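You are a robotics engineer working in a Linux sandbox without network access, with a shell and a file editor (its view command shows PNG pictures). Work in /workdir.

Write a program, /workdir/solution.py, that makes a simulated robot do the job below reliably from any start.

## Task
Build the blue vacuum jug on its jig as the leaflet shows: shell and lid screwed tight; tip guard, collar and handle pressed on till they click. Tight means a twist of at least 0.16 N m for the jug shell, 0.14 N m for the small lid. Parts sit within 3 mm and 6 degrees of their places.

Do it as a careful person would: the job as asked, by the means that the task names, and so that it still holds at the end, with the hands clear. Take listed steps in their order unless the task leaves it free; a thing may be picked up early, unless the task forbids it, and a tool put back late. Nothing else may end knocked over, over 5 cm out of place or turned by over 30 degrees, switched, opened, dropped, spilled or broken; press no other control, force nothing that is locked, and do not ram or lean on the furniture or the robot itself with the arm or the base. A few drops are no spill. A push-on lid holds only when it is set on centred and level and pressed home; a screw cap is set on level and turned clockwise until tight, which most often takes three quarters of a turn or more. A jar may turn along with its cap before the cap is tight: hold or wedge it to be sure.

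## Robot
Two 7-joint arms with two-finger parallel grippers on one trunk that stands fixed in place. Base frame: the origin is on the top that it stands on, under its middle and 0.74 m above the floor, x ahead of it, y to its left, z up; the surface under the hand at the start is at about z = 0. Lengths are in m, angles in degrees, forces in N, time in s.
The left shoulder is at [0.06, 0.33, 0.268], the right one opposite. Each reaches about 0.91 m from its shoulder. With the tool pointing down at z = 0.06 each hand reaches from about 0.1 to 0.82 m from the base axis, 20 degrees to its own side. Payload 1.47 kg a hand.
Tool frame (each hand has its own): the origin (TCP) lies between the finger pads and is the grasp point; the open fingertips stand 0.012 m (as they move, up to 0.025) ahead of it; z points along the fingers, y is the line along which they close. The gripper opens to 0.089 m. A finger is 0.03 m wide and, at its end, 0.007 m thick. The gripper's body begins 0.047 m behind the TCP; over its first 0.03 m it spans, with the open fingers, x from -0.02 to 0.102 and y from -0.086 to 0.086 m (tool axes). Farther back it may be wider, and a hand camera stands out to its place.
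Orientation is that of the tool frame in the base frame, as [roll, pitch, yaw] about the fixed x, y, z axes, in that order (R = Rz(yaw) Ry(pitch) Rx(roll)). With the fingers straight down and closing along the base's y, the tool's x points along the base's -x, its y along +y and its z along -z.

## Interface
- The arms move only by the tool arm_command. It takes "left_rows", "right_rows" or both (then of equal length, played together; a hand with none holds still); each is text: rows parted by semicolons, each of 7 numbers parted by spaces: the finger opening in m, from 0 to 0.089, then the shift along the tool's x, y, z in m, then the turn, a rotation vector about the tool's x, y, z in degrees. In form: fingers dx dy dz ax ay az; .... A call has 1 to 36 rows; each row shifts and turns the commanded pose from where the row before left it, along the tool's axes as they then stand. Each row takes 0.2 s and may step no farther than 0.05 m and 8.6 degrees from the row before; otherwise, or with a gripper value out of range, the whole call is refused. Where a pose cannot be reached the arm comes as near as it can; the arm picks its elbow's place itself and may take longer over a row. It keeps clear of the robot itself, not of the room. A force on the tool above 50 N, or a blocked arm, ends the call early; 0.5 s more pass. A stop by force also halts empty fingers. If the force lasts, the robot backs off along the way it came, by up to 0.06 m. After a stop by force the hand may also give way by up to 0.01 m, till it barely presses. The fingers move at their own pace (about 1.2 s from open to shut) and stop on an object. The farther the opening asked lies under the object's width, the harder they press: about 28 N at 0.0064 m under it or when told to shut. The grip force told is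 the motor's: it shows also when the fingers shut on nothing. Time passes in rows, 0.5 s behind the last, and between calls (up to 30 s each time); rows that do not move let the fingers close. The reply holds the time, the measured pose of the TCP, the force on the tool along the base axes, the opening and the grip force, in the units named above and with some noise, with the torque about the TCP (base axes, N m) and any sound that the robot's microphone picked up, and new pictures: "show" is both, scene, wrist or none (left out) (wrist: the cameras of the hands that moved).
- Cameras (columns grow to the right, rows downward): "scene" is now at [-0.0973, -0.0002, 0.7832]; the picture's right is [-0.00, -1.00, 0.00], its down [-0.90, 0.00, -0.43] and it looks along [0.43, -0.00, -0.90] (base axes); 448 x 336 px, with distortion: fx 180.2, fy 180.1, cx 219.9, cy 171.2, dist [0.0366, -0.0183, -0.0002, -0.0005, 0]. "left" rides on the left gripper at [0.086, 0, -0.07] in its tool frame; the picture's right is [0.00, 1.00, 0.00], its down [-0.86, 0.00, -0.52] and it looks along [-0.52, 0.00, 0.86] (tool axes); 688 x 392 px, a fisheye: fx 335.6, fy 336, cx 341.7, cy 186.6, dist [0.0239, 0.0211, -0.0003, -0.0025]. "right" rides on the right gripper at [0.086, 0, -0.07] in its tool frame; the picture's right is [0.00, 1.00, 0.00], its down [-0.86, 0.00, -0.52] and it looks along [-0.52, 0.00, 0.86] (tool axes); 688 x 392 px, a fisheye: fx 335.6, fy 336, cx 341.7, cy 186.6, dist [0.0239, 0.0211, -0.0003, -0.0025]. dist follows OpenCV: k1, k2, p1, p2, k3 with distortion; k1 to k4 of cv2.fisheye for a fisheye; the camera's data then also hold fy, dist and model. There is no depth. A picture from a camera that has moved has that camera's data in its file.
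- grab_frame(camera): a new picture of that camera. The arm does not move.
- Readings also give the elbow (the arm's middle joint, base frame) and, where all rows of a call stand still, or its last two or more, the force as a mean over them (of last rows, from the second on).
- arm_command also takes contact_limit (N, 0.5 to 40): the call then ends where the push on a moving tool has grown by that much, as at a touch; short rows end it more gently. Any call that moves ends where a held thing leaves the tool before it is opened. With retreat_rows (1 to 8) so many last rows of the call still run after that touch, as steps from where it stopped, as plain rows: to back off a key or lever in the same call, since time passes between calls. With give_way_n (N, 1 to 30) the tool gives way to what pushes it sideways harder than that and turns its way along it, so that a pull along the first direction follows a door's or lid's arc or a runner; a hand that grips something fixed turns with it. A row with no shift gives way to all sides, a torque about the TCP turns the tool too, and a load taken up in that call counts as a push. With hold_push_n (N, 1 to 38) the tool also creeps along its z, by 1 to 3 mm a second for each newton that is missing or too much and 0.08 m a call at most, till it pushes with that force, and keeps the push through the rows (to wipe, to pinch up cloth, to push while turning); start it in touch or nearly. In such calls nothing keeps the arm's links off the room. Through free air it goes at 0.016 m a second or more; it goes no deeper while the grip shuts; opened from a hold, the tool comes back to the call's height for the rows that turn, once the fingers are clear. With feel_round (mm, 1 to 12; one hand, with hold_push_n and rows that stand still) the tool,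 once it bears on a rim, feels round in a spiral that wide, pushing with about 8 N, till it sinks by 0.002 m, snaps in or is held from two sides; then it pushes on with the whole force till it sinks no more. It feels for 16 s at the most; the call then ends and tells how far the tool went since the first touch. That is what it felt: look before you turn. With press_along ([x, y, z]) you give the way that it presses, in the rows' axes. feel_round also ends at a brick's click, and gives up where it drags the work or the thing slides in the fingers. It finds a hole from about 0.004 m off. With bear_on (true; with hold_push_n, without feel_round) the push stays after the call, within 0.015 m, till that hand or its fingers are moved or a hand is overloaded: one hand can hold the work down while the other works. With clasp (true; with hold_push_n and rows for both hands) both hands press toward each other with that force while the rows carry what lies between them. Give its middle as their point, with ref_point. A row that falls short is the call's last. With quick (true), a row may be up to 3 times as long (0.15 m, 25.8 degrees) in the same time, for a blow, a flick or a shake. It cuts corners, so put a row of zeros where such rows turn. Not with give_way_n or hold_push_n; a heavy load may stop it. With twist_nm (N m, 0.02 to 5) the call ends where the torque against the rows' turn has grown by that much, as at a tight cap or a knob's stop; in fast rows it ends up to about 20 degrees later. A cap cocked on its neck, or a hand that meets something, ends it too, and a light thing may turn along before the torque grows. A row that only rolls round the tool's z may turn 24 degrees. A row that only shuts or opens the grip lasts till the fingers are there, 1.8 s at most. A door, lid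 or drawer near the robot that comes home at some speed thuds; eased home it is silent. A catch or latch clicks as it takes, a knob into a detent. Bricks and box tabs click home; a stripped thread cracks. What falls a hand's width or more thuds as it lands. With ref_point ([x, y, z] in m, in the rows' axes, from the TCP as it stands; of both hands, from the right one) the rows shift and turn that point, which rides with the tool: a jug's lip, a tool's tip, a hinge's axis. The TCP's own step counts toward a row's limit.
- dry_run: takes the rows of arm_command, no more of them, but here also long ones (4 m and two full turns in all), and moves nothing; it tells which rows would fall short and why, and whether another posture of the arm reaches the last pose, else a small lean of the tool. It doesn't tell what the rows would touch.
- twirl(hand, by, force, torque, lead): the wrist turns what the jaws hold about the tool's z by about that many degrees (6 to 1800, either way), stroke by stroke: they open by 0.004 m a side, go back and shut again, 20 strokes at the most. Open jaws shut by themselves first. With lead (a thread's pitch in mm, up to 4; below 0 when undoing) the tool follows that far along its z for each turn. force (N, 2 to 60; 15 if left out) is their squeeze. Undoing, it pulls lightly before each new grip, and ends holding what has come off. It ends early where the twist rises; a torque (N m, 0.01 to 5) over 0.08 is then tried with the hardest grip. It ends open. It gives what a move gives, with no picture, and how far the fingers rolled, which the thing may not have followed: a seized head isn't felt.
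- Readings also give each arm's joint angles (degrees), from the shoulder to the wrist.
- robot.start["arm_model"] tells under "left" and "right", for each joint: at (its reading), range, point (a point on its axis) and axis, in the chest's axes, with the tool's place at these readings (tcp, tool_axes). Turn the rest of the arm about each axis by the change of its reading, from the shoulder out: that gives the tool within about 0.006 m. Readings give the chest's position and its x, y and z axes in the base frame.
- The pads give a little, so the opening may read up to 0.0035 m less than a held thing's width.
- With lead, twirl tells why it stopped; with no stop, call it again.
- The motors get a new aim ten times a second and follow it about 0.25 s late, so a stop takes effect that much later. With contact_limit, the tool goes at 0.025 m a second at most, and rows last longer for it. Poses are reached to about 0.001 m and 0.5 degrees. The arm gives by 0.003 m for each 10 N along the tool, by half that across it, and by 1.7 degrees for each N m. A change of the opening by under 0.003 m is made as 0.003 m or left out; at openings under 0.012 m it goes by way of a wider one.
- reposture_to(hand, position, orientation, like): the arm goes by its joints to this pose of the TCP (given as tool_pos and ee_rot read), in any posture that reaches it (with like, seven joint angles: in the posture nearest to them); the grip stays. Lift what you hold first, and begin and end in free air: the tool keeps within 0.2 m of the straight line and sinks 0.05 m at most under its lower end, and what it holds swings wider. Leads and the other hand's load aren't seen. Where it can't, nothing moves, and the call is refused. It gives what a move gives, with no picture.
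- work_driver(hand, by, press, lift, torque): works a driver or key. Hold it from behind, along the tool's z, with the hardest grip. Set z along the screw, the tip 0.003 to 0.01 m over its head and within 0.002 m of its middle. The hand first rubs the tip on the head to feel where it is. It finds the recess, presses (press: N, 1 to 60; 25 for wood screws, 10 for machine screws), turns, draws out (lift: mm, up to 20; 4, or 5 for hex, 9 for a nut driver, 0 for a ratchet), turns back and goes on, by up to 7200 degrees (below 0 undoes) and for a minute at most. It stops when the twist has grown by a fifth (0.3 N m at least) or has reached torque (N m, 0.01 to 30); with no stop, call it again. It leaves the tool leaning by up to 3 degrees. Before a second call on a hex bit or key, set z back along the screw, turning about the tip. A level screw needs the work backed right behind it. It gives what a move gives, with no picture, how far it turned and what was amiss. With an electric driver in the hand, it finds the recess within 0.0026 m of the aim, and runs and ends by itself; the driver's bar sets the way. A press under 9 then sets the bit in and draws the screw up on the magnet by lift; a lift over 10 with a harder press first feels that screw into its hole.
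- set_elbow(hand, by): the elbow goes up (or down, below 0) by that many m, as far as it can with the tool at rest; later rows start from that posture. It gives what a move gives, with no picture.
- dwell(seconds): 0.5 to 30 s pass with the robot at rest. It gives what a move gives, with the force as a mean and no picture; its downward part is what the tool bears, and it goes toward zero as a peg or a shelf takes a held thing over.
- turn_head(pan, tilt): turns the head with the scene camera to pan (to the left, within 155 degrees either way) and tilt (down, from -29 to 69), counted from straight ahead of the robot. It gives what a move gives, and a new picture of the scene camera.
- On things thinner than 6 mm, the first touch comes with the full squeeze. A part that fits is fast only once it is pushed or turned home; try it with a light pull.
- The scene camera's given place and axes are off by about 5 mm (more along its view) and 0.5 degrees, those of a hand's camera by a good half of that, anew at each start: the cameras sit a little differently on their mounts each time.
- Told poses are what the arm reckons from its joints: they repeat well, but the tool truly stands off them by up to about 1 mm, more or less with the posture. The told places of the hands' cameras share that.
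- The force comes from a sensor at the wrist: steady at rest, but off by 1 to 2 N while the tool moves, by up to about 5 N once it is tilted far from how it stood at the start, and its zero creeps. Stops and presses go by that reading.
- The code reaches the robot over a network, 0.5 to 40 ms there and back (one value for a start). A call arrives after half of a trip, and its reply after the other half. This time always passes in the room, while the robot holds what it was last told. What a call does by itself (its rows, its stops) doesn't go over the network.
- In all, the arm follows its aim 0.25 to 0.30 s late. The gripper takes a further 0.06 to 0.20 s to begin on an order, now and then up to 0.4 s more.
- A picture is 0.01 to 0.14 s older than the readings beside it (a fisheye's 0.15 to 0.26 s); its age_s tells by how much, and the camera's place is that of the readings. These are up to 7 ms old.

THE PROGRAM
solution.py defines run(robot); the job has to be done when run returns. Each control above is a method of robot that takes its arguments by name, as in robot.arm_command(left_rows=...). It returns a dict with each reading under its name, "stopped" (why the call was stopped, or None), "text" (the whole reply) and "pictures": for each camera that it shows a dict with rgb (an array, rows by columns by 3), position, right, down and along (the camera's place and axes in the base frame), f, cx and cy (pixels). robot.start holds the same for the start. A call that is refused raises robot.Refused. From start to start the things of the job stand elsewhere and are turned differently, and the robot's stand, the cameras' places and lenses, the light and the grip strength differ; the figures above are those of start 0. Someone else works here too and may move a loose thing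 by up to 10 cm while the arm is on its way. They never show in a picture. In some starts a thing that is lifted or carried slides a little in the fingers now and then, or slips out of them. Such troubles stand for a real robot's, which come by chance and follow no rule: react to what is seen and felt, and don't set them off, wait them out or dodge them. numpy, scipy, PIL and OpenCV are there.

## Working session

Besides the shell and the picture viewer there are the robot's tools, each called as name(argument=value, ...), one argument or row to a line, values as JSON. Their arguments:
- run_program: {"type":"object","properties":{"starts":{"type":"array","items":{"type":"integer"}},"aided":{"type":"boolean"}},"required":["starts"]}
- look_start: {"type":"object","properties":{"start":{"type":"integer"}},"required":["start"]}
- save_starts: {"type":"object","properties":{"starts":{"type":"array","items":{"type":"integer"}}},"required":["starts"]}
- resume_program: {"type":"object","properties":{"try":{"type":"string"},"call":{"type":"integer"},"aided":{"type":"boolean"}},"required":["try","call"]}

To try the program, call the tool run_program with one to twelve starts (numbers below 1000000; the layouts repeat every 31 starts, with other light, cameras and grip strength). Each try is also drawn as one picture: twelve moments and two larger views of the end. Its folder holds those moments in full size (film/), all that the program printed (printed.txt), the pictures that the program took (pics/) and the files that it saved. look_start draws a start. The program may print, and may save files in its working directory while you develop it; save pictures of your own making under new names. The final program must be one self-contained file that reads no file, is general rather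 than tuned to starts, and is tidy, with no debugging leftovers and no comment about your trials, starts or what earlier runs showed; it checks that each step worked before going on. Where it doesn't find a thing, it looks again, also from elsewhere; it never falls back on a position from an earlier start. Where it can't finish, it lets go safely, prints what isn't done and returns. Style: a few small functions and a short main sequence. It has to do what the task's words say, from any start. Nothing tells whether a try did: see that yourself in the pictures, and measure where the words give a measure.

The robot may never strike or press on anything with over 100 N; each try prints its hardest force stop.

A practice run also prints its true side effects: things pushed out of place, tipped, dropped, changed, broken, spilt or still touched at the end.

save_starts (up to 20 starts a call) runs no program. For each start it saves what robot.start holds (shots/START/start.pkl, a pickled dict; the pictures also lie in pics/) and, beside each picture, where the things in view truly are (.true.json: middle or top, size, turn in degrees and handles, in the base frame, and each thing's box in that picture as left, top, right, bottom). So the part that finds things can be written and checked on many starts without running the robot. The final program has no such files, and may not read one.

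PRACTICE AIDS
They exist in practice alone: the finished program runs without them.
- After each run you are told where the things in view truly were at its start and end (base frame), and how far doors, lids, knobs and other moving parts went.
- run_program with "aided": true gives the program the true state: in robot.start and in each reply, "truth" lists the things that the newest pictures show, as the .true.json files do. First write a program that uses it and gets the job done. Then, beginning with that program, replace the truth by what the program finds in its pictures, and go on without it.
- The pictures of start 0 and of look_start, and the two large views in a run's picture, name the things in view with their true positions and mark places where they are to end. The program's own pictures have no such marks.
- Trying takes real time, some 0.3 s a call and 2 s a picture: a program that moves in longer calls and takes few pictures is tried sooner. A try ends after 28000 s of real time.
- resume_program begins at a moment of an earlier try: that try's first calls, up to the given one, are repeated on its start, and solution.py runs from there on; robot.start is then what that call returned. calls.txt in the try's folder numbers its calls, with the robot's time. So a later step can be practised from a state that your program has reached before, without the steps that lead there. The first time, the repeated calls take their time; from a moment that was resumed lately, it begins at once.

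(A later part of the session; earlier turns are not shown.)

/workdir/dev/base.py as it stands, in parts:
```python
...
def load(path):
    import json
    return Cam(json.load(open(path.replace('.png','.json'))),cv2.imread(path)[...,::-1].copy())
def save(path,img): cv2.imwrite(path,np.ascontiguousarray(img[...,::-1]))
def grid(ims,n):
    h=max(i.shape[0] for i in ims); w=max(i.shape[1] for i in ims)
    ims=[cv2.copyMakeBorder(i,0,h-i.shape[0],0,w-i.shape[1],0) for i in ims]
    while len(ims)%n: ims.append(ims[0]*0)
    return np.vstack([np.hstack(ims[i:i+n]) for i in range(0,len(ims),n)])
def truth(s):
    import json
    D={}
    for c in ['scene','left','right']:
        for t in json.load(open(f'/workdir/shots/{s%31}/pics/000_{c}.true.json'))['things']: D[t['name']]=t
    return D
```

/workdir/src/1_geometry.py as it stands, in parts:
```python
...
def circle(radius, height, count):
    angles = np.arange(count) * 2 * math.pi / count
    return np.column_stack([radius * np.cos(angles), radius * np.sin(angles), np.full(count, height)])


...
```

```bash
cd /workdir && cat src/3_vision.py && cat src/4_arms.py
```

```text
# ---------------------------------------------------------------- seeing

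def sample(image, pixels):
    grid = np.asarray(pixels, np.float32).reshape(-1, np.shape(pixels)[-2], 2)
    return cv2.remap(image, grid, None, cv2.INTER_LINEAR).reshape(*np.shape(pixels)[:-1], -1)


def edge_field(tone, floor):
    """Per pixel: the edge's direction as a doubled-angle vector of length 0 to 1, and its contrast."""
    smooth = cv2.GaussianBlur(tone, (0, 0), 0.7)
    gx, gy = cv2.Sobel(smooth, -1, 1, 0) / 8, cv2.Sobel(smooth, -1, 0, 1) / 8
    power = (gx * gx + gy * gy).sum(2)
    scale = power + max(floor ** 2, 6 * np.median(power[power > 0]))
    return np.dstack([(gx * gx - gy * gy).sum(2) / scale, 2 * (gx * gy).sum(2) / scale, np.sqrt(power)])


def adjust(misfit, count):
    """Robust least squares for `count` unknowns, each in units of its expected spread around zero."""
    x = np.zeros(count)
    for _ in range(6):
        errors = misfit(x)
        J = np.array([misfit(x + 0.01 * step) - errors for step in np.eye(count)]) / 0.01
        weighted = J / (1 + (errors / 0.5) ** 2)
        x -= np.linalg.solve(weighted @ J.T + np.eye(count), weighted @ errors + x)
    return x


class View:
    """A hand camera's picture, with the camera's pose and the solids that are in its way."""

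    def __init__(self, picture, mount, blinds):
        axes = np.array([picture[name] for name in ("right", "down", "along")]).T
        self.told = Pose(picture["position"], Rotation.from_matrix(axes).as_matrix())
        self.pose, self.blinds = self.told @ mount, blinds
        self.focal, self.middle = np.array([picture["f"], picture["fy"]]), np.array([picture["cx"], picture["cy"]])
        self.lens = [*picture["dist"][::-1], 1]
        self.tone = np.log(picture["rgb"].astype(np.float32) + 15)
        self.field = edge_field(self.tone, 0.025)

    def project(self, points, camera=None):
        local = (points - (camera or self.pose).p) @ (camera or self.pose).R
        off = norm(local[..., :2]) + 1e-9
        angle = np.arctan2(off, local[..., 2])
        return local[..., :2] * (angle * np.polyval(self.lens, angle ** 2) / off)[..., None] * self.focal + self.middle

    def covers(self, pixels):
        return ((pixels > 3) & (pixels < np.array(self.tone.shape[1::-1]) - 4)).all(-1)

    def outline(self, shape, pose):
        """The shape's edge points that this picture should show (own frame), and their normals in the picture."""
        points, directions = shape.edges(pose.inverse().apply(self.pose.p))
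        pixels = self.project(pose.apply(points))
        along = self.project(pose.apply(points + MM * directions)) - pixels
        shown = self.covers(pixels) & ~hidden(pose.apply(points), self.pose.p, [shape.at(pose), *self.blinds])
        return points[shown], (along[:, ::-1] * [1, -1] / norm(along)[:, None])[shown]

    def evidence(self, pixels, normals):
        """How clearly an edge with the given normal runs through each pixel (-1 to 1), and its contrast."""
        field_here = sample(self.field, pixels)
        nx, ny = normals[..., 0], normals[..., 1]
        return field_here[..., 0] * (nx * nx - ny * ny) + field_here[..., 1] * 2 * nx * ny, field_here[..., 2]

    def match(self, points, normals, reach):
        """For each edge point, how many pixels along its normal the nearest edge lies (nan beyond `reach`)."""
        offsets = np.arange(-reach - 0.5, reach + 0.6, 0.5)
        clear, contrast = self.evidence(self.project(points)[:, None] + offsets[:, None] * normals[:, None],
                                        normals[:, None])
        before, here, after = contrast[:, :-2], contrast[:, 1:-1], contrast[:, 2:]
        peak = (here > before) & (here >= after) & (clear[:, 1:-1] > 0.3)
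        exact = offsets[1:-1] + 0.25 * (before - after) / np.minimum(before - 2 * here + after, -1e-9)
        nearest = np.where(peak, abs(exact), np.inf).argmin(1)
        return np.where(peak.any(1), exact[np.arange(len(points)), nearest], np.nan)

    def misfit(self, shape, pose, reach):
        """A function that tells how far the edges seen lie from the shape's, for another pose of it or the camera."""
        points, normals = self.outline(shape, pose)
        offsets = self.match(pose.apply(points), normals, reach) if len(points) else np.zeros(0)
        points, normals, offsets = (a[np.isfinite(offsets)] for a in (points, normals, offsets))
        seen = self.project(pose.apply(points)) + offsets[:, None] * normals
        return lambda other, camera=None: ((self.project(other.apply(points), camera) - seen) * normals).sum(1)

    def agreement(self, shape, pose):
        """The share of the shape's edges that the picture shows where they should be, and their number."""
        points, normals = self.outline(shape, pose)
        if len(points) < 20:
            return 0.0, len(points)
        return float((abs(self.match(pose.apply(points), normals, 1.5)) < 1).mean()), len(points)

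    def slide(self, shape, pose, shifts):
        """The pose, moved by the one of the shifts that lays the shape's edges best on the picture's."""
        points, normals = self.outline(shape, pose)
        if not len(points):
            return pose
        scores = self.evidence(self.project(pose.apply(points) + shifts[:, None]), normals)[0].mean(1)
        return pose.shifted(shifts[scores.argmax()])

    def fit(self, shape, pose, play):
        """Fit the pose to the nearest edges; `play` is how far it may shift and turn along each of its six ways."""
        first = pose
        for reach in (3, 2, 1.5):
            misfit = self.misfit(shape, pose, reach)
            done = np.append(pose.p - first.p, Rotation.from_matrix(pose.R @ first.R.T).as_rotvec(degrees=True))
            pose = nudged(first, play * adjust(lambda x: misfit(nudged(first, play * x)), 6))
        return pose

# ---------------------------------------------------------------- arms

POSTURES = np.array([[-0.7 * swing, -10, swing, 130, 0, 55, 0] for swing in (0, -30, 30, -60, 60)], float)


def finger_reach(opening):
    """How far the fingertips stand ahead of the TCP; the jaws swing on 55 mm links."""
    return math.sqrt(0.055 ** 2 - (opening / 2 - 0.009) ** 2) - 0.030


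def hand_balls(opening):
    """Balls (x, y, z, radius; tool frame) that cover the hand, the 18 of the pads first."""
    tip, half = finger_reach(opening), opening / 2
    balls = [(x, s * (half + r), tip - back, r) for s in (-1, 1) for x in (-0.011, 0, 0.011)
             for back, r in ((0.004, 0.004), (0.016, 0.006), (0.030, 0.007))]
    for s in (-1, 1):
        balls += [(0, s * (half + 0.014), tip - 0.047, 0.014), (0, s * (half + 0.030), tip - 0.070, 0.013)]
        balls += [(x, s * 0.042, -0.059, 0.013) for x in (-0.015, 0.015)]
        balls += [(0, s * 0.022, z, 0.034) for z in (-0.080, -0.120)]
    balls += [(-0.04, 0, -0.098, 0.026), (0.055, 0, -0.105, 0.015), (0.088, 0, -0.080, 0.024)]
    balls += [(0, 0, z, 0.046) for z in (-0.170, -0.215, -0.255)]
    return np.array(balls)


class Chain:
    """Kinematics of one arm, for many postures at a time (joint angles in degrees)."""

    def __init__(self, model, chest):
        self.zero, self.range = np.array(model["at"]), np.array(model["range"])
        self.points = np.array(model["point"] + [model["tcp"]]) + chest
        self.axes = np.array(model["axis"]) / norm(model["axis"])[:, None]
        self.tool = np.array(model["tool_axes"]).T

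    def forward(self, q):
        """Tool places and axes, and the joints' places and axes."""
        R, p = np.tile(np.eye(3), (len(q), 1, 1)), np.tile(self.points[0], (len(q), 1))
        places, axes = [], []
        for i, angle in enumerate(np.radians(q - self.zero).T[..., None, None]):
            places.append(p)
            axes.append(R @ self.axes[i])
            cross = np.cross(np.eye(3), self.axes[i])
            R = R @ (np.eye(3) + np.sin(angle) * cross + (1 - np.cos(angle)) * (cross @ cross))
            p = p + R @ (self.points[i + 1] - self.points[i])
        return p, R @ self.tool, np.stack(places, 1), np.stack(axes, 1)

    def solve(self, poses, seeds, steps=25):
        """Postures near the seeds that reach the poses, and which of them do. Joint 3 stays as seeded."""
        goal_p, goal_R = np.array([g.p for g in poses]), np.array([g.R for g in poses])
        q = np.array(seeds, float)
        for _ in range(steps):
            p, R, places, axes = self.forward(q)
            error = np.hstack([goal_p - p, 0.3 * Rotation.from_matrix(goal_R @ R.transpose(0, 2, 1)).as_rotvec()])
            J = np.concatenate([np.cross(axes, p[:, None] - places), 0.3 * axes], 2)
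            J[:, 2] = 0
            step = (J @ np.linalg.solve(J.transpose(0, 2, 1) @ J + 1e-4 * np.eye(6), error[..., None]))[..., 0]
            q += np.degrees(step) * np.minimum(1, 0.6 / (abs(step).max(1, keepdims=True) + 1e-9))
            q[:, ::2] = wrap(q[:, ::2])
        return q, (norm(error) < 0.5 * MM) & (self.slack(q) > 1)

    def slack(self, q):
        return np.minimum(q - self.range[:, 0], self.range[:, 1] - q).min(1)

    def balls(self, q, hand):
        """Centres of balls that cover hand, wrist, forearm, elbow and upper arm, and their radii."""
        p, R, places, axes = self.forward(q)
        shoulder, elbow, wrist = places[:, 1], places[:, 3], places[:, 4]
        along = np.sign(((elbow - wrist) * axes[:, 4]).sum(1, keepdims=True)) * axes[:, 4]
        links = [wrist + k * along for k in (0, 0.08, 0.16, 0.24)]
        links += [elbow + k * axes[:, 3] for k in (-0.07, 0, 0.07)]
        links += [shoulder + k * (places[:, 2] - shoulder) for k in (0.65, 0.35)]
        centres = np.concatenate([p[:, None] + hand[:, :3] @ R.transpose(0, 2, 1), np.stack(links, 1)], 1)
        return centres, np.append(hand[:, 3], [0.062] * len(links))


class Arm:
    """One arm: its readings, straight moves of the tool and planned moves by the joints."""

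    def __init__(self, cell, side):
        self.cell, self.side = cell, side
        self.chain = Chain(cell.robot.start["arm_model"][side], cell.robot.start["chest position"])
        self.shoulder = self.chain.points[0]
        self.outward = 1 if side == "left" else -1
        self.opening = OPEN
        self.load = np.zeros((0, 4))
        self.mount = Pose([0, 0, 0])

    def reading(self, name):
        return self.cell.readings[f"{self.side}_{name}"]

    @property
    def pose(self):
        return Pose(self.reading("tool_pos"), turn("xyz", self.reading("ee_rot")))

    @property
    def joints(self):
        return np.array(self.reading("joint angles"))

    @property
    def width(self):
        return self.reading("grip_width")

    def rows(self, rows, **options):
        text = "; ".join(" ".join(f"{v:.5f}" for v in (self.opening, *row)) for row in rows)
        return self.cell.call("arm_command", **{f"{self.side}_rows": text}, **options)

    def fingers(self, opening):
        self.opening = float(np.clip(opening, 0, OPEN))
        return self.rows([np.zeros(6)] * 2)

    def move(self, goal, step=0.03, twist=8.0, **options):
        """Move the tool along a straight line."""
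        now = self.pose
        spin = Rotation.from_matrix(now.R.T @ goal.R).as_rotvec(degrees=True)
        count = int(np.clip(math.ceil(max(norm(goal.p - now.p) / step, norm(spin) / twist)), 1, 36))
        axes = now.R @ Rotation.from_rotvec(np.outer(range(count), spin) / count, degrees=True).as_matrix()
        return self.rows([[*((goal.p - now.p) @ R / count), *(spin / count)] for R in axes], **options)

    def settle(self, goal, within=0.4 * MM):
        """Work off the joints' play with short corrections."""
        for _ in range(4):
            if norm(goal.p - self.pose.p) > within:
                self.move(goal)

    def room(self, q, solids, opening=None):
        """For each posture, the least gap to the solids, the bench and the robot itself."""
        hand = np.vstack([hand_balls(self.width if opening is None else opening), self.load])
        centres, radii = self.chain.balls(q, hand)
        gaps = np.min([solid(centres) for solid in solids], 0) - radii
        above = (centres[..., 2] - radii)[:, 18:len(hand) - len(self.load)]
        column = cylinder(Pose(self.shoulder), 0.050, -0.3, 0.05)(centres[:, :len(hand) + 2]) - radii[:len(hand) + 2]
        other = self.cell.other(self)
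        others, other_radii = other.chain.balls(other.joints[None], hand_balls(OPEN)[18:])
        between = (norm(centres[:, 18:, None] - others[0]) - radii[18:, None] - other_radii).min((1, 2))
        beside = (cylinder(Pose(other.shoulder), 0.085, -0.3, 0.05)(centres) - radii).min(1)
        return np.min([gaps.min(1), above.min(1), column.min(1) - 0.005, between - 0.02, beside - 0.01], 0)

    def options(self, ways, solids, opening=None):
        """Rank the postures in which the arm can go each way (a list of tool poses) without a touch.

        Returns (cost, index of the way, posture at its first pose), the cheapest first."""
        index = np.repeat(np.arange(len(ways)), len(POSTURES))
        wrists = np.array([way[0].p - 0.25 * way[0].R[:, 2] for way in ways])[index] - self.shoulder
        q = np.tile(POSTURES, (len(ways), 1))
        q[:, 0] -= self.outward * np.degrees(np.arctan2(wrists[:, 1], wrists[:, 0]))
        cost, first = abs(q[:, 2]) / 60, None
        for k in range(len(ways[0])):
            before = q
            q, good = self.chain.solve([ways[i][k] for i in index], q, steps=12 if k else 35)
            gap = self.room(q, solids, opening)
            good &= (gap > 0) & ((k == 0) | (abs(q - before).max(1) < 70))
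            cost = cost + (np.maximum(0, 1 - gap / 0.025) ** 2 * 8 + np.maximum(0, 1 - self.chain.slack(q) / 25) * 2
                           + np.maximum(0, 1 - q[:, 3] / 60) * 4 + abs(q[:, 6]) / 200)
            first = (first if k else q)[good]
            q, cost, index = q[good], cost[good], index[good]
            if not len(q):
                return []
        return [(cost[i], index[i], first[i]) for i in np.argsort(cost)]

    def route(self, goal, solids):
        """Postures to pass on a clear way to the posture `goal`, or None."""
        ends = np.array([self.joints, goal])
        shifts = [(x, y, z) for z in (0.05, 0.12, 0.22)
                  for x, y in ((0, 0), (0.07, 0), (-0.07, 0), (0, 0.07), (0, -0.07))]
        poses = [Pose(p + by, R) for p, R in zip(*self.chain.forward(ends)[:2]) for by in shifts]
        vias, good = self.chain.solve(poses, np.repeat(ends, len(shifts), 0), steps=15)
        rests = [[pan, lift - 25, 0, 115 - lift, 0, 65 + 2 * lift, ends[:, 6].mean()]
                 for pan in (0, 30, 60) for lift in (-5, 10)]
        nodes = np.vstack([ends, vias[good], rests])
        gaps = self.room(nodes, solids)
        usable = (gaps > 0.015) | (np.arange(len(nodes)) < 2)
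        nodes, gaps = nodes[usable], np.minimum(0.02, gaps[usable] - 0.003)
        lengths = norm((nodes[:, None] - nodes) * [1, 1, 1, 1, 0.4, 0.6, 0.2]) + 25
        clear = set()
        while True:
            total, before = dijkstra(lengths, indices=0, return_predecessors=True)
            if total[1] > 1e4:
                return None
            path = [1]
            while path[0]:
                path.insert(0, before[path[0]])
            for a, b in set(zip(path, path[1:])) - clear:
                t = np.linspace(0, 1, 5 + int(abs(nodes[a] - nodes[b]).max() / 2))
                along = np.clip(np.minimum(t, 1 - t) * lengths[a, b] / 60 - 0.3, 0, 1)
                wanted = along * 0.02 + (1 - along) * np.where(t < 0.5, gaps[a], gaps[b])
                if (self.room(nodes[a] + np.outer(t, nodes[b] - nodes[a]), solids) >= wanted).all():
                    clear.add((a, b))
                else:
                    lengths[a, b] = 1e5
            if clear.issuperset(zip(path, path[1:])):
                return nodes[path[1:]]

    def travel(self, goal, solids):
        """Go by the joints to the posture `goal`; tells whether it got there."""
        path = self.route(goal, solids)
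        for q in [] if path is None else path:
            p, R = self.chain.forward(q[None])[:2]
            try:
                reply = self.cell.call("reposture_to", hand=self.side, position=p[0].tolist(), like=q.tolist(),
                                       orientation=Rotation.from_matrix(R[0]).as_euler("xyz", degrees=True).tolist())
            except self.cell.robot.Refused:
                return False
            if reply["stopped"]:
                return False
        return path is not None
```

```bash
cd /workdir && cat dev/exp.py && cat dev/base.py && cat solution.py
```

```text
import sys,pickle,time,json
from jug import *
import base
from base import log,truth
np.set_printoptions(precision=4,suppress=True,linewidth=150)
class XCell:
    def __init__(s,robot,st):
        s.robot=robot; s.readings=dict(robot.start); s.arms=[Arm(s,'left'),Arm(s,'right')]; s.left,s.right=s.arms
        s.T=truth(st); h=s.T['jug handle']['centre']; s.jig=np.array([h[0]-0.135,h[1]+0.261,0])
        s.gone=set()
    def other(s,a): return s.arms[a is s.arms[0]]
    def call(s,name,**kw):
        try: r=getattr(s.robot,name)(**kw)
        except s.robot.Refused as e: log('REFUSED',name,kw.get('position'),kw.get('like'),e); raise
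        s.readings.update(r)
        h=kw.get('hand') or ('left' if 'left_rows' in kw else 'right')
        extra=[l for l in r['text'].split('\n') if not l.startswith(('t:','left','right','chest','head','stops so'))]
        if name!='grab_frame': log(name,{k:v for k,v in kw.items() if not k.endswith('rows') and k not in('like','position','orientation','hand')},h[0],r.get('t'),r.get(h+'_tool_pos'),r.get(h+'_ee_rot'),'F',r.get(h+'_force'),'M',r.get(h+'_moment'),'w',r.get(h+'_grip_width'),r.get(h+'_gripper_force'),extra or '')
        return r
    def snap(s,a): return s.robot.grab_frame(camera=a.side)['pictures'][a.side]
    def solids(s,skip=()):
        out=[polyhedron(Pose([0,0,0]),[(0,-1,0,-(s.jig[1]+0.63))]),cylinder(Pose([-0.01,0,0]),0.06,0,0.9),cylinder(Pose(s.jig),0.08,0,0.012),cylinder(Pose(s.jig+[0.125,0.27,0]),0.043,0,0.03)]
        for n,t in s.T.items():
            if n in skip or n in s.gone: continue
            c=np.array(t['centre']); sz=t['size']
            if n=='leaflet': out.append(polyhedron(Pose([c[0]-0.0965,c[1],0]),[(-0.87,0,0.5,0),(1,0,0,0.193),(0,1,0,0.21),(0,-1,0,0.21),(0,0,1,0.265)]))
            elif t['tilt']: out.append(cylinder(Pose([c[0],c[1],0]),0.075,0,0.088))
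            else: out.append(cylinder(Pose([c[0],c[1],0]),sz[0]/2,0,t['foot_top_z'][1]))
        return out
    def go(s,a,ways,skip=(),opening=None):
        t=time.time(); o=a.options(ways,s.solids(skip),opening)
        for cost,i,q in o[:6]:
            if a.travel(q,s.solids(skip)): log('go',round(cost,2),i,q.round(),round(time.time()-t,1)); return ways[i]
        log('NO WAY',len(o)); raise Trouble('no way')
    def park(s,a): s.go(a,[[Pose([0.33,0.36*a.outward,0.36],tool_down(0))]])

class RB:
    def __init__(s,robot,st):
        s._r=robot; s.start={**pickle.load(open(f'/workdir/shots/{st%31}/start.pkl','rb')),**robot.start}
    def __getattr__(s,n): return getattr(s._r,n)
G={'small base cap':(0.089,0.0796,0.010),'rubber cushion':(0.055,0.036,0.003),'tip guard':(0.035,0.0148,0.004),'neck gasket':(0.06,0.035,0.003),'glass liner':(0.06,0.038,0.122),
'spout collar':(0.08,0.058,0.018),'jug handle':(0.04,0.015,0.106),'small lid':(0.08,0.059,0.017),'trim ring':(0.08,0.061,0.001),'short strainer':(0.06,0.042,0.03),'jug shell':(0.075,0.05,0.124)}
def begin(robot,st,gone=()):
    c=XCell(RB(robot,st),st); c.gone=set(gone)
    for a in c.arms: a.opening=min(OPEN,a.width-(0.007 if a.reading('gripper_force')>5 else 0))
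    return c
def pick(c,a,n,yaws=range(0,360,20),off=(0,0,0),close=None,at=None,z=None,op=None):
    o,w,zz=G[n]; t=c.T[n]; z=zz if z is None else z; op=op or o
    p=np.array([*t['centre'][:2],t['foot_top_z'][0]*(n=='glass liner')] if at is None else at)+[0,0,z+finger_reach(w)]+turn('z',t['yaw'])@off
    a.fingers(op)
    way=c.go(a,[[Pose(p+[0,0,0.06],tool_down(y)),Pose(p,tool_down(y))] for y in yaws],[n],op)
    a.move(way[1].shifted(0.004*UP)); a.settle(way[1]); a.fingers(close or w-0.007); held=a.pose
    a.move(held.shifted(0.07*UP)); c.gone.add(n)
    return held
def over(c,a,z,yaws=range(-60,61,20),xy=None):
    xy=c.jig[:2] if xy is None else xy
    return c.go(a,[[Pose([*xy,z],tool_down(y))] for y in yaws])[0]
def touch(a,dz,limit=4,step=0.004): return a.move(a.pose.shifted(-dz*UP),step=step,contact_limit=limit)
def P(a,tag=''):
    print(tag,a.reading('tool_pos'),round(a.pose.yaw,1),'F',a.reading('force'),'M',a.reading('moment'),a.width,a.reading('gripper_force'),[l for l in a.cell.readings['text'].split('\n') if not l.startswith(('t:','left','right','chest','head','stops so'))] or '')
def keep(name,x): pickle.dump(x,open(f'/workdir/dev/{name}.pkl','wb'))
def pick2(c,n,yaws=range(0,360,20),off=(0,0,0),close=None,at=None,z=None,op=None):
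    o,w,zz=G[n]; t=c.T[n]; z1=zz if z is None else z
    p=np.array([*t['centre'][:2],0] if at is None else at)+[0,0,z1+finger_reach(w)]+turn('z',t['yaw'])@off
    save=dict(c.readings); res=[]
    for a in c.arms:
        c.readings[c.other(a).side+'_joint angles']=[-6,-40,0,129,0,90,-6]
        r=a.options([[Pose(p+[0,0,0.06],tool_down(y)),Pose(p,tool_down(y))] for y in yaws],c.solids([n]),op or o)
        res.append(r[0][0] if r else 99); c.readings=dict(save)
    a=c.arms[int(np.argmin(res))]; b=c.other(a)
    if norm(b.pose.p-[0.33,0.36*b.outward,0.36])>0.02: c.park(b)
    return a,pick(c,a,n,yaws,off,close,at,z,op)
def gpose(p,w,y,l):
    R=tool_down(y,l); low=-np.sign(np.round(R[2,0],6))*R[:,0]
    return Pose(p-finger_reach(w)*R[:,2]-0.009*low-0.006*low[2]*UP,R)
def restage(c,n,xy,close=None):
    o,w,z=G[n]; t=c.T[n]; p=np.array([*t['centre'][:2],z]); a=c.left if p[1]>0 else c.right
    c.park(c.other(a)); a.fingers(o)
    gs=[gpose(p,w,y,l) for y in range(0,360,20) for l in (20,30,-20,-30)]
    way=c.go(a,[[g.shifted(-0.06*g.R[:,2]),g] for g in gs],[n],o); a.move(way[1].shifted(-0.004*way[1].R[:,2])); a.settle(way[1]); a.fingers(close or w-0.007); P(a,'lean')
    held=a.pose; a.move(way[0]); c.gone.add(n); d=np.array([*xy,z])-p
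    gs=[held.shifted(d).spun(y,p+d) for y in range(0,360,20)]
    way=c.go(a,[[g.shifted(0.05*UP),g] for g in gs]); a.move(way[1].shifted(0.004*UP)); a.settle(way[1]); a.fingers(o); a.move(way[1].shifted(-0.06*way[1].R[:,2]))
    c.gone.discard(n); t['centre'][:2]=xy
def zoom(pic,m,half,n=400):
    pic=pic[0] if isinstance(pic,tuple) else pic
    c=base.Cam(pic); m=np.array(m,float); d=m-c.p; d/=norm(d); u=np.cross(d,[0,0,1]); u=u/norm(u) if norm(u)>0.2 else c.R[:,0]; w=np.cross(d,u)
    return c.plane(m,u,w,n,n,2*half/n)
def got(name): return pickle.load(open(f'/workdir/dev/{name}.pkl','rb'))
def show(ims,n=3,gain=1): base.save('/workdir/m1.png',(255*(base.grid(ims,n)/255.)**(1/gain)).astype(np.uint8))
def carry(a,r,depth):
    a.load=np.array([(0,0,z,r) for z in np.linspace(min(depth-r*0.6,r*0.3),depth-r*0.6,3)])
def where(c,a,n,k='centre'):
    r=c.robot.grab_frame(camera=a.side); c.pic=r['pictures'][a.side]
    return ([t[k] if k else (t['centre'],t['tilt'],t['yaw']) for t in r['truth'] if t['name']==n]+[None])[0]
def observe(c,b,target,dist=0.17,pitch=59):
    yaw=-90*b.outward
    pp,R=base.look_pose(target,dist,pitch,yaw)
    c.go(b,[[Pose(pp+[0,0.08*b.outward,0.04],base.rz(yaw)@base.ry(-30)@base.DOWN)]]); b.move(Pose(pp,R))
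def unobserve(c,b):
    b.move(Pose(b.pose.p+[0,0.08*b.outward,0.04],base.rz(-90*b.outward)@base.ry(-30)@base.DOWN)); c.park(b)
def sideview(pic,o,half,n=480):
    c=base.Cam(pic); d=(o-c.p)*[1,1,0]; d/=norm(d); u=np.cross(d,UP)
    im=c.plane(o,u,-UP,n,n,2*half/n).copy(); s=n/(2*half)
    for r in np.arange(-0.07,0.0701,0.01): cv2.line(im,(int(n/2+r*s),n-8),(int(n/2+r*s),n),(255,255,0),1); cv2.line(im,(0,int(n/2-r*s)),(8,int(n/2-r*s)),(255,255,0),1)
    return im
def hand_shape(w):
    tip,h=finger_reach(w)/MM,w/2/MM
    return Shape(blocks=[b for s in(-1,1) for b in ([(-16,16),sorted((s*(h+0.5),s*(h+9))),(tip-45,tip+1)],[(-13,13),sorted((s*(h+4),s*(h+18))),(tip-60,tip-7)],[(-17,17),sorted((s*max(h-14,0),s*(h+42))),(-75,tip-42)])]+[[(-36,36),(-57,57),(-150,-45)]])
def mkview(v,mount=Pose([0,0,0]),w=OPEN):
    pic=v[0] if isinstance(v,tuple) else v
    V=View(pic,mount,[]); tool=V.told@Pose(base.CAM_P,Rotation.from_matrix(base.CAM_R).as_matrix()).inverse()
    V.blinds=[hand_shape(w).at(tool)]; V.rgb=pic['rgb']; V.tool=tool; return V
def overlay(V,shape,pose,n=450,pad=1.15,gain=1.3):
    pts,nr=V.outline(shape,pose); allp=V.project(pose.apply(shape.edges(pose.inverse().apply(V.pose.p))[0]))
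    lo,hi=allp.min(0),allp.max(0); m=(lo+hi)/2; s=n/((hi-lo).max()*pad+6)
    im=cv2.warpAffine(V.rgb,np.array([[s,0,n/2-s*m[0]],[0,s,n/2-s*m[1]]]),(n,n),flags=cv2.INTER_CUBIC); im=(255*(im/255.)**(1/gain)).astype(np.uint8)
    if len(pts):
        o=V.match(pose.apply(pts),nr,1.5)
        for p,k in zip((V.project(pose.apply(pts))-m)*s+n/2,o): cv2.circle(im,(int(round(p[0])),int(round(p[1]))),1,(0,255,0) if abs(k)<1 else (255,0,255),-1)
    return im
def grid2(half,step):
    a=np.arange(-half,half+1e-9,step); return np.array([(x,y,0) for x in a for y in a])
FLAT=np.array([0.003,0.003,0,0,0,0]); 
import numpy as np, cv2, math
from scipy.spatial.transform import Rotation as Rot

def rpy(a): return Rot.from_euler('xyz', a, degrees=True).as_matrix()
def rz(a): return Rot.from_euler('z', a, degrees=True).as_matrix()
def ry(a): return Rot.from_euler('y', a, degrees=True).as_matrix()
def rx(a): return Rot.from_euler('x', a, degrees=True).as_matrix()
DOWN = np.array([[-1.,0,0],[0,1,0],[0,0,-1]])
def log(*a):
    print(*a,file=open('log.txt','a'))
class Bot:
    def __init__(s, robot):
        s.r=robot; s.last=robot.start; s.grip={h:robot.start[h+'_grip_width'] for h in('left','right')}
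    def pose(s,h):
        return np.array(s.last[h+'_tool_pos']), rpy(s.last[h+'_ee_rot'])
    def call(s,name,**kw):
        r=getattr(s.r,name)(**kw)
        s.last={**s.last,**r}
        if r.get('stopped'): print('STOP',name,r['stopped'])
        return r
    def rows(s,h,pos,R,g=None,step=0.045,ang=8,n=None):
        p0,R0=s.pose(h)
        if g is not None: s.grip[h]=g
        d=np.array(pos)-p0; w=Rot.from_matrix(R0.T@R).as_rotvec(degrees=True)
        n=n or max(1,math.ceil(np.linalg.norm(d)/step),math.ceil(np.linalg.norm(w)/ang))
        out=[];Rc=R0
        for i in range(n):
            out.append([s.grip[h],*(Rc.T@d/n),*(w/n)])
            Rc=Rc@Rot.from_rotvec(w/n,degrees=True).as_matrix()
        return out
    def send(s,h,rows,**kw):
        txt='; '.join(' '.join(f'{v:.5f}' for v in r) for r in rows)
        return s.call('arm_command',**{h+'_rows':txt},**kw)
    def move(s,h,pos,R=None,g=None,step=0.045,ang=8,n=None,**kw):
        if R is None: R=s.pose(h)[1]
        rows=s.rows(h,pos,R,g,step,ang,n)
        while rows:
            r=s.send(h,rows[:36],**kw); rows=rows[36:]
            if r.get('stopped'): break
        p,Rm=s.pose(h)
        log(h,'->',np.round(pos,4),'err mm',np.round((p-pos)*1000,1),'deg',round(np.linalg.norm(Rot.from_matrix(Rm.T@R).as_rotvec(degrees=True)),2),'q',s.last[h+'_joint angles'],'F',s.last[h+'_force'],'t',s.last['t'])
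        return r
    def snap(s,cam):
        return s.r.grab_frame(camera=cam)['pictures'][cam]
CAM_P=np.array([0.086,0,-0.07])
CAM_R=np.array([[0,1,0],[-0.857,0,-0.516],[-0.516,0,0.857]]).T
def look_pose(target,dist,pitch,yaw=0):
    """tool pose so the camera looks at target from dist; pitch: tool tilt"""
    R=rz(yaw)@ry(-pitch)@DOWN
    along=R@CAM_R[:,2]
    c=np.array(target)-along*dist
    return c-R@CAM_P,R

class Cam:
    def __init__(s,d,img=None):
        s.p=np.array(d['position'],float); R=np.array([d['right'],d['down'],d['along']],float).T
        u,_,v=np.linalg.svd(R); s.R=u@v
        s.f=np.array([d['f'],d['fy']]); s.c=np.array([d['cx'],d['cy']]); s.k=np.array(d['dist'],float); s.fish=d['model']=='fisheye'
        s.img=d.get('rgb') if img is None else img
    def project(s,P):
        q=(np.asarray(P,float)-s.p)@s.R
        if s.fish:
            r=np.hypot(q[...,0],q[...,1])+1e-12; t=np.arctan2(r,q[...,2]); t2=t*t; k=s.k
            d=t*(1+t2*(k[0]+t2*(k[1]+t2*(k[2]+t2*k[3]))))
            return q[...,:2]*(d/r)[...,None]*s.f+s.c
        x=q[...,:2]/q[...,2:]; r2=(x*x).sum(-1,keepdims=True); k=s.k
        return x*(1+k[0]*r2+k[1]*r2*r2)*s.f+s.c
    def ray(s,uv):
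        x=(np.asarray(uv,float)-s.c)/s.f; d=np.linalg.norm(x,axis=-1)+1e-12; t=d.copy(); k=s.k
        for _ in range(12):
            t2=t*t
            t=d/((1+t2*(k[0]+t2*(k[1]+t2*(k[2]+t2*k[3])))) if s.fish else (1+k[0]*t2+k[1]*t2*t2))
        if not s.fish: t=np.arctan(t)
        q=np.concatenate([x*(np.sin(t)/d)[...,None],np.cos(t)[...,None]],-1)
        return q@s.R.T
    def hit(s,uv,z):
        r=s.ray(uv); return s.p+r*((z-s.p[2])/r[...,2:])
    def plane(s,o,u,v,n,m,res):
        a=(np.arange(m)-(m-1)/2)*res; b=(np.arange(n)-(n-1)/2)*res
        P=np.array(o)+a[None,:,None]*np.array(u)+b[:,None,None]*np.array(v)
        uv=s.project(P).astype(np.float32)
        return cv2.remap(s.img,uv[...,0],uv[...,1],cv2.INTER_CUBIC)
    def top(s,c,z,half,res):
        n=int(2*half/res); return s.plane([c[0],c[1],z],[0,-1,0],[-1,0,0],n,n,res)
def load(path):
    import json
    return Cam(json.load(open(path.replace('.png','.json'))),cv2.imread(path)[...,::-1].copy())
def save(path,img): cv2.imwrite(path,np.ascontiguousarray(img[...,::-1]))
def grid(ims,n):
    h=max(i.shape[0] for i in ims); w=max(i.shape[1] for i in ims)
    ims=[cv2.copyMakeBorder(i,0,h-i.shape[0],0,w-i.shape[1],0) for i in ims]
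    while len(ims)%n: ims.append(ims[0]*0)
    return np.vstack([np.hstack(ims[i:i+n]) for i in range(0,len(ims),n)])
def truth(s):
    import json
    D={}
    for c in ['scene','left','right']:
        for t in json.load(open(f'/workdir/shots/{s%31}/pics/000_{c}.true.json'))['things']: D[t['name']]=t
    return D
import sys; sys.path.insert(0,'/workdir/dev')
from exp import *
def run(robot):
    c=begin(robot,4); a=c.left; n='small lid'; o=a.opening; print(where(c,a,n,0))
    for s in range(3):
        at=a.pose; a.fingers(0.072); a.move(at.shifted(0.022*UP)); back=Pose(at.p,turn('z',179.9)@at.R)
        a.rows([[0,0,0,0,0,-20]]*9); a.settle(back.shifted(0.022*UP),0.001); a.move(back.shifted(0.002*UP)); a.settle(back); a.fingers(o); P(a,a.joints[6])
        r=a.rows([[0,0,0,0,0,5]]*36,hold_push_n=5,twist_nm=0.08); P(a,s); print(where(c,a,n,0))
        if r['stopped']: break
    for k in range(25):
        a.rows([[0,0,0,0,0,2]]+[[0]*6]*2); print(round(a.pose.yaw,1),a.reading('moment')[2],end='; ')
        if abs(a.reading('moment')[2])>0.6 or 'heard' in c.readings['text']: break
    P(a); print(where(c,a,n,0))
```

```bash
cd /workdir && ls runs | tail -5; ls runs/033*; ls shots | head -40; ls shots/4 shots/4/pics; cat tab2.py | head -30; python3 - <<'E'
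import json
print(json.dumps(json.load(open('/workdir/shots/4/pics/000_scene.true.json')),indent=0)[:1500].replace('\n',' '))
E
```

```text
029_start4
030_start4
031_start4
032_start4
033_start4
calls.txt
film
film.png
log.txt
pics
printed.txt
solution.py
0
1
10
11
12
13
14
15
16
17
18
19
2
20
21
22
23
24
25
26
27
28
29
3
30
31
4
5
6
7
8
9
shots/4:
pics
start.pkl

shots/4/pics:
000_left.json
000_left.png
000_left.true.json
000_right.json
000_right.png
000_right.true.json
000_scene.json
000_scene.png
000_scene.true.json
import json,glob,pickle,collections
D=collections.defaultdict(dict)
for s in range(31):
    for c in ['scene','left','right']:
        try: j=json.load(open(f'shots/{s}/pics/000_{c}.true.json'))
        except: continue
        for t in j['things']:
            D[t['name']][s]=t
print(list(D))
for n in ['short strainer','tip guard','jug shell']:
    print(n, ' '.join(f"{s}:({t['centre'][0]},{t['centre'][1]},{t['centre'][2]},t{t['tilt']})" for s,t in sorted(D[n].items())))
for n in D: print(n,len(D[n]),set(t['tilt'] for t in D[n].values()))
{ "time_s": 0.0, "things": [ { "name": "small base cap", "centre": [ 0.131, 0.078, 0.01 ], "size": [ 0.087, 0.087, 0.02 ], "yaw": 16.0, "tilt": 0, "foot_top_z": [ 0.0, 0.02 ], "box": [ 189, 199, 211, 220 ] }, { "name": "rubber cushion", "centre": [ 0.587, 0.367, 0.006 ], "size": [ 0.036, 0.036, 0.012 ], "yaw": -42.0, "tilt": 0, "foot_top_z": [ 0.0, 0.012 ], "box": [ 148, 121, 155, 127 ] }, { "name": "glass liner", "centre": [ 0.281, 0.297, 0.068 ], "size": [ 0.07, 0.07, 0.136 ], "yaw": -161.0, "tilt": 0, "foot_top_z": [ 0.0, 0.136 ], "box": [ 139, 158, 161, 181 ] }, { "name": "neck gasket", "centre": [ 0.33, 0.384, 0.006 ], "size": [ 0.044, 0.044, 0.011 ], "yaw": -86.0, "tilt": 0, "foot_top_z": [ 0.0, 0.011 ], "box": [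 132, 162, 141, 171 ] }, { "name": "trim ring", "centre": [ 0.346, -0.421, 0.002 ], "size": [ 0.061, 0.061, 0.005 ], "yaw": -159.0, "tilt": 0, "foot_top_z": [ 0.0, 0.005 ], "box": [ 303, 161, 317, 173 ] }, { "name": "short strainer", "centre": [ 0.351, -0.102, 0.021 ], "size": [ 0.042, 0.042, 0.042 ], "yaw": 91.0, "tilt": 0, "foot_top_z": [ 0.0, 0.042 ], "box": [ 238, 157, 247, 167 ] }, { "name": "tip guard", "centre": [ 0.162, 0.239, 0.006 ], "size": [ 0.015, 0.015, 0.011 ], "yaw": 0.0, "tilt": 0, "foot_top_z": [ 0.0, 0.011 ] }, { "name": "jug shell", "centre": [ 0.363, 0.152, 0.068 ], "size": [ 0.088, 0.088, 0.136 ], "yaw": -79.0, "tilt": 0, "foot_top_z": [ 0.0, 0.136 ], "box": [ 176, 140, 197, 170 ] }, { "name": "spout collar", "centre": [ 0.384, 0.001, 0.018
```

View /workdir/start0/pics/000_scene.png

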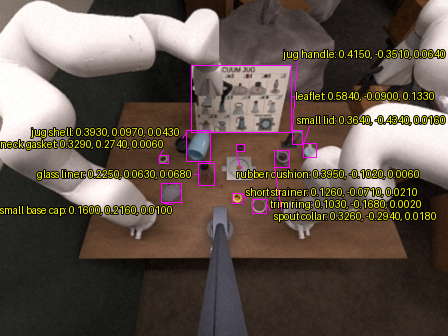

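```bash
cd /workdir && cat > dev/plot.py <<'E'
import sys; sys.path.insert(0,'/workdir/dev')
from exp import *
ims=[]
S=330
def px(p): return (int(S*(0.72-p[1])),int(S*(0.80-p[0])))
ab={'small base cap':'cap','rubber cushion':'cu','tip guard':'tg','neck gasket':'ga','glass liner':'LI','spout collar':'co','jug handle':'ha','small lid':'lid','trim ring':'ri','short strainer':'st','jug shell':'SH','leaflet':''}
for s in range(31):
    T=truth(s); im=np.full((285,440,3),255,np.uint8)
    h=T['jug handle']['centre'] if 'jug handle' in T else None
    if h:
        j=np.array([h[0]-0.135,h[1]+0.261]); cv2.rectangle(im,px(j-0.06),px(j+0.06),(120,120,120),1); cv2.circle(im,px(j+[0.125,0.27]),int(S*0.04),(0,0,0),1)
        cv2.line(im,px([0,j[1]+0.64]),px([0.8,j[1]+0.64]),(0,0,0),1)
    for y in(0.33,-0.33): cv2.circle(im,px([0.06,y]),int(S*0.05),(0,160,0),-1)
    cv2.circle(im,px([-0.01,0]),int(S*0.05),(0,160,0),-1)
    for n,t in T.items():
        c=np.array(t['centre'][:2])
        if n=='leaflet': cv2.rectangle(im,px(c-[0.0965,0.21]),px(c+[0.0965,0.21]),(200,150,0),2); continue
        if n not in ab: continue
        if t['tilt']:
            cv2.circle(im,px(c),int(S*0.068),(0,0,255),1)
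        cv2.circle(im,px(c),int(S*t['size'][1]/2 if n!='jug handle' else 6),(255,0,0),1); cv2.putText(im,ab[n],(px(c)[0]-8,px(c)[1]+3),0,0.35,(0,0,0),1)
    cv2.putText(im,f'{s} n={len(T)}',(5,14),0,0.5,(255,0,0),1); cv2.rectangle(im,(0,0),(439,284),(0,0,0),1); ims.append(im)
base.save('/workdir/m1.png',base.grid(ims[:16],4)); base.save('/workdir/m2.png',base.grid(ims[16:],4))
E
python3 dev/plot.py; python3 - <<'E'
import sys; sys.path.insert(0,'/workdir/dev')
from exp import *
print(truth(0)['jug shell']); print(truth(30)['glass liner']);print(truth(13)['glass liner'])
E
```

```text
{'name': 'jug shell', 'centre': [0.393, 0.097, 0.043], 'size': [0.088, 0.088, 0.136], 'yaw': 67.0, 'tilt': 94, 'foot_top_z': [-0.022, 0.107], 'box': [668, 48, 744, 158]}
{'name': 'glass liner', 'centre': [0.375, -0.01, 0.044], 'size': [0.07, 0.07, 0.136], 'yaw': 102.0, 'tilt': 75, 'foot_top_z': [-0.022, 0.109], 'box': [463, -28, 560, 121]}
{'name': 'glass liner', 'centre': [0.405, 0.28, 0.072], 'size': [0.07, 0.07, 0.136], 'yaw': -90.0, 'tilt': 0, 'foot_top_z': [0.005, 0.14], 'box': [566, 80, 663, 165]}
```

View /workdir/m1.png

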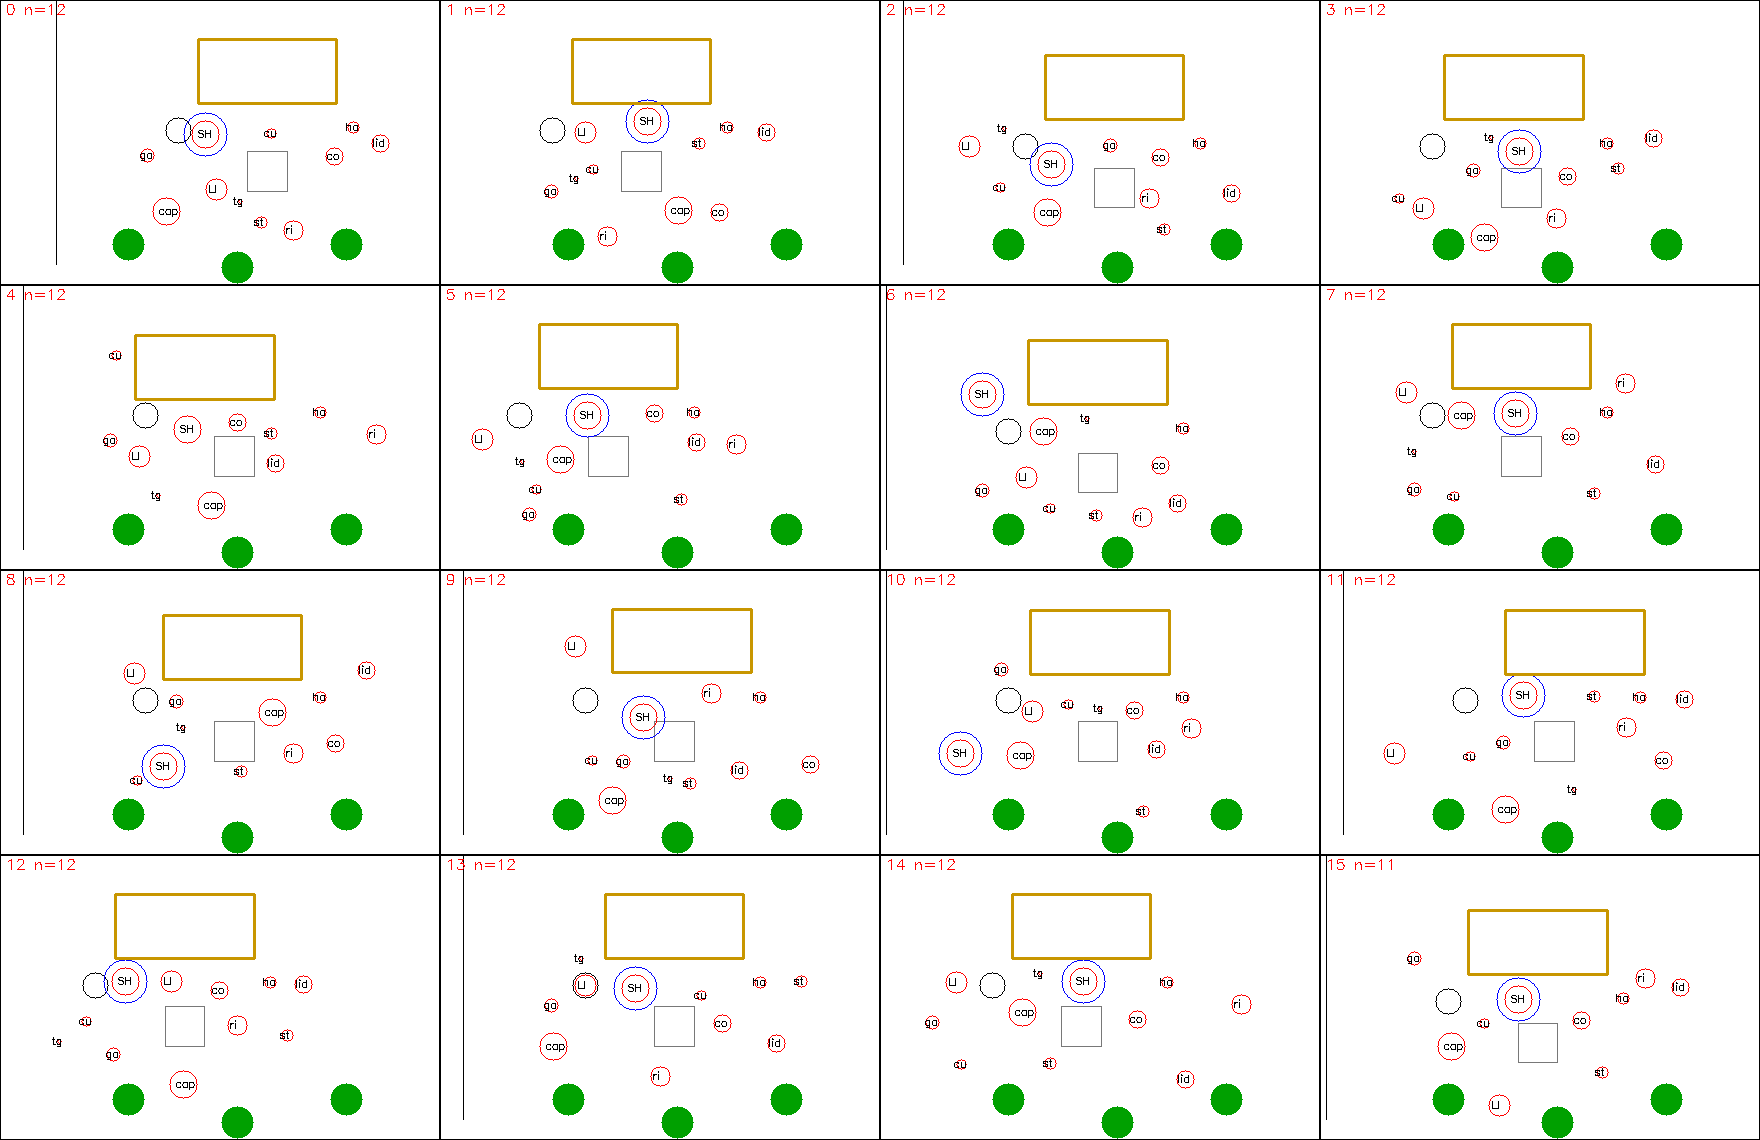

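View /workdir/m2.png

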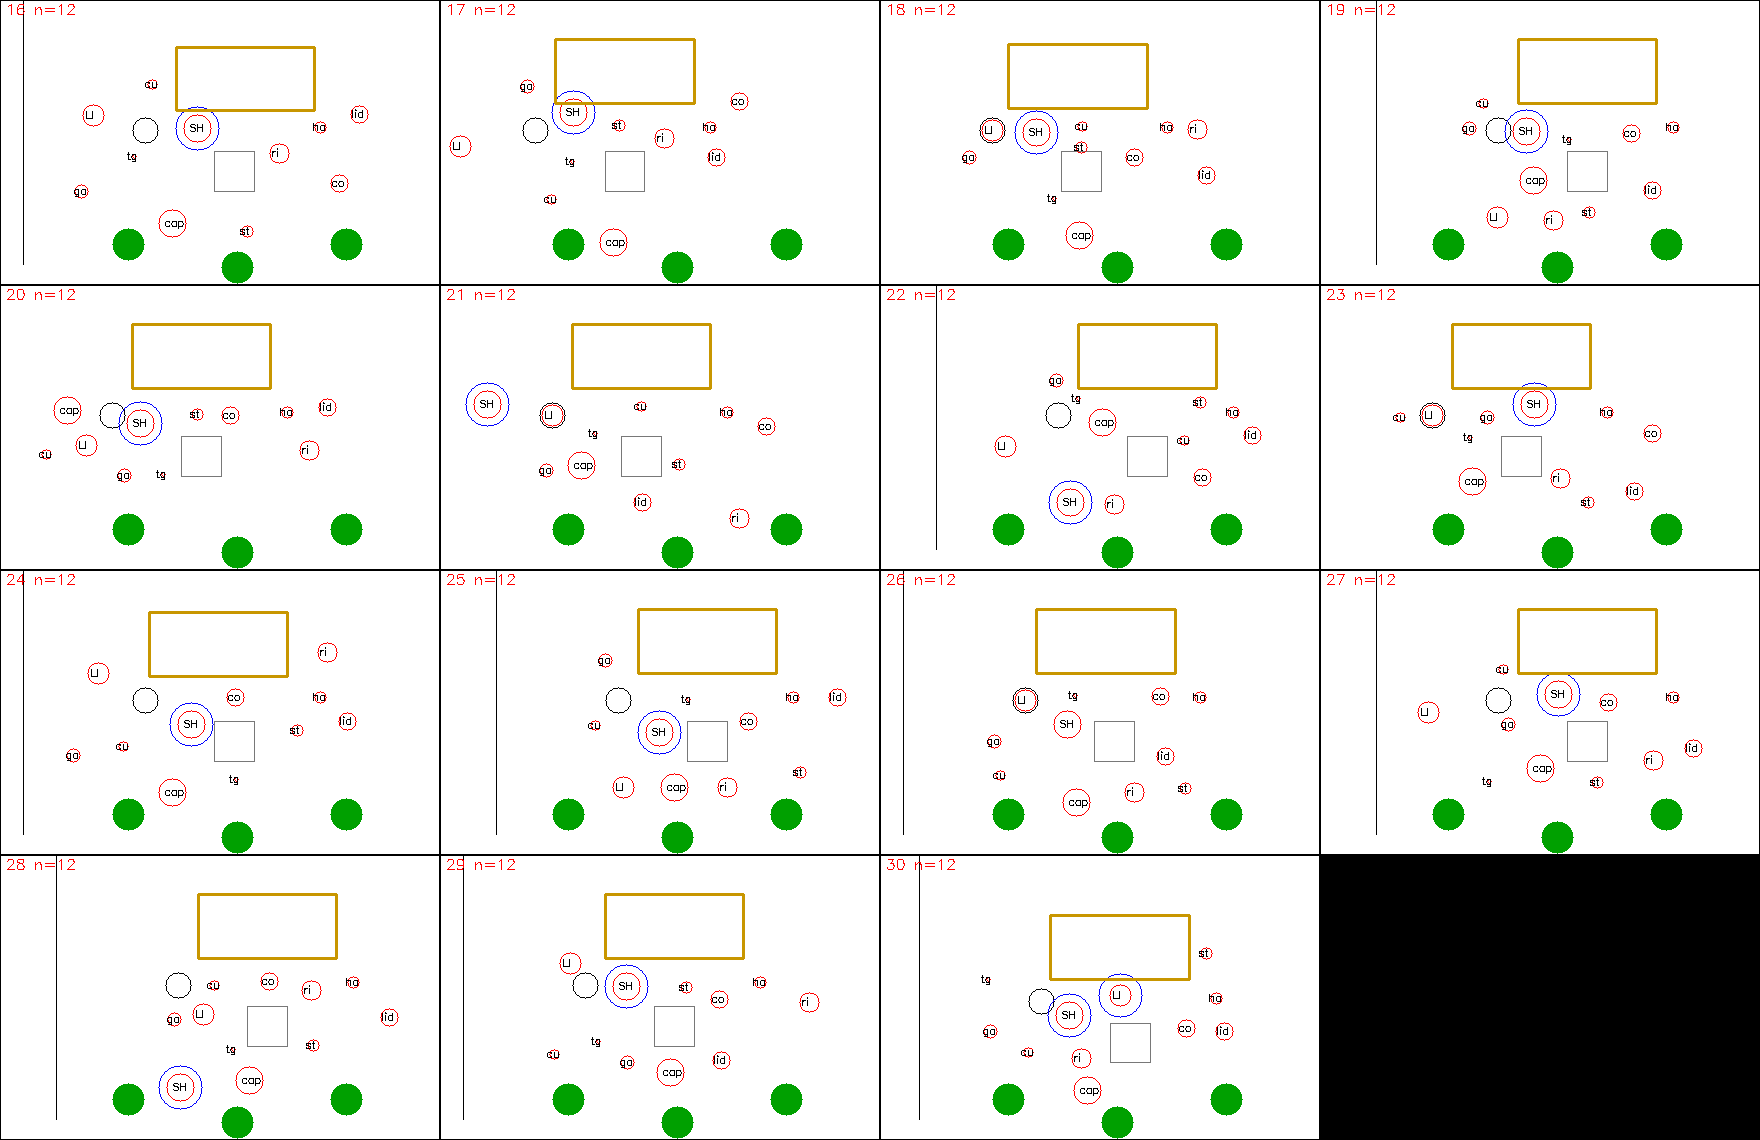

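```bash
cd /workdir && python3 - <<'E'
import sys; sys.path.insert(0,'/workdir/dev')
from exp import *
ims=[cv2.resize(cv2.imread(f'shots/{s}/pics/000_left.png')[...,::-1],(344,196),interpolation=cv2.INTER_AREA) for s in range(32)]
base.save('m1.png',base.grid(ims[:30],5))
E
```

```text
(no output)
```

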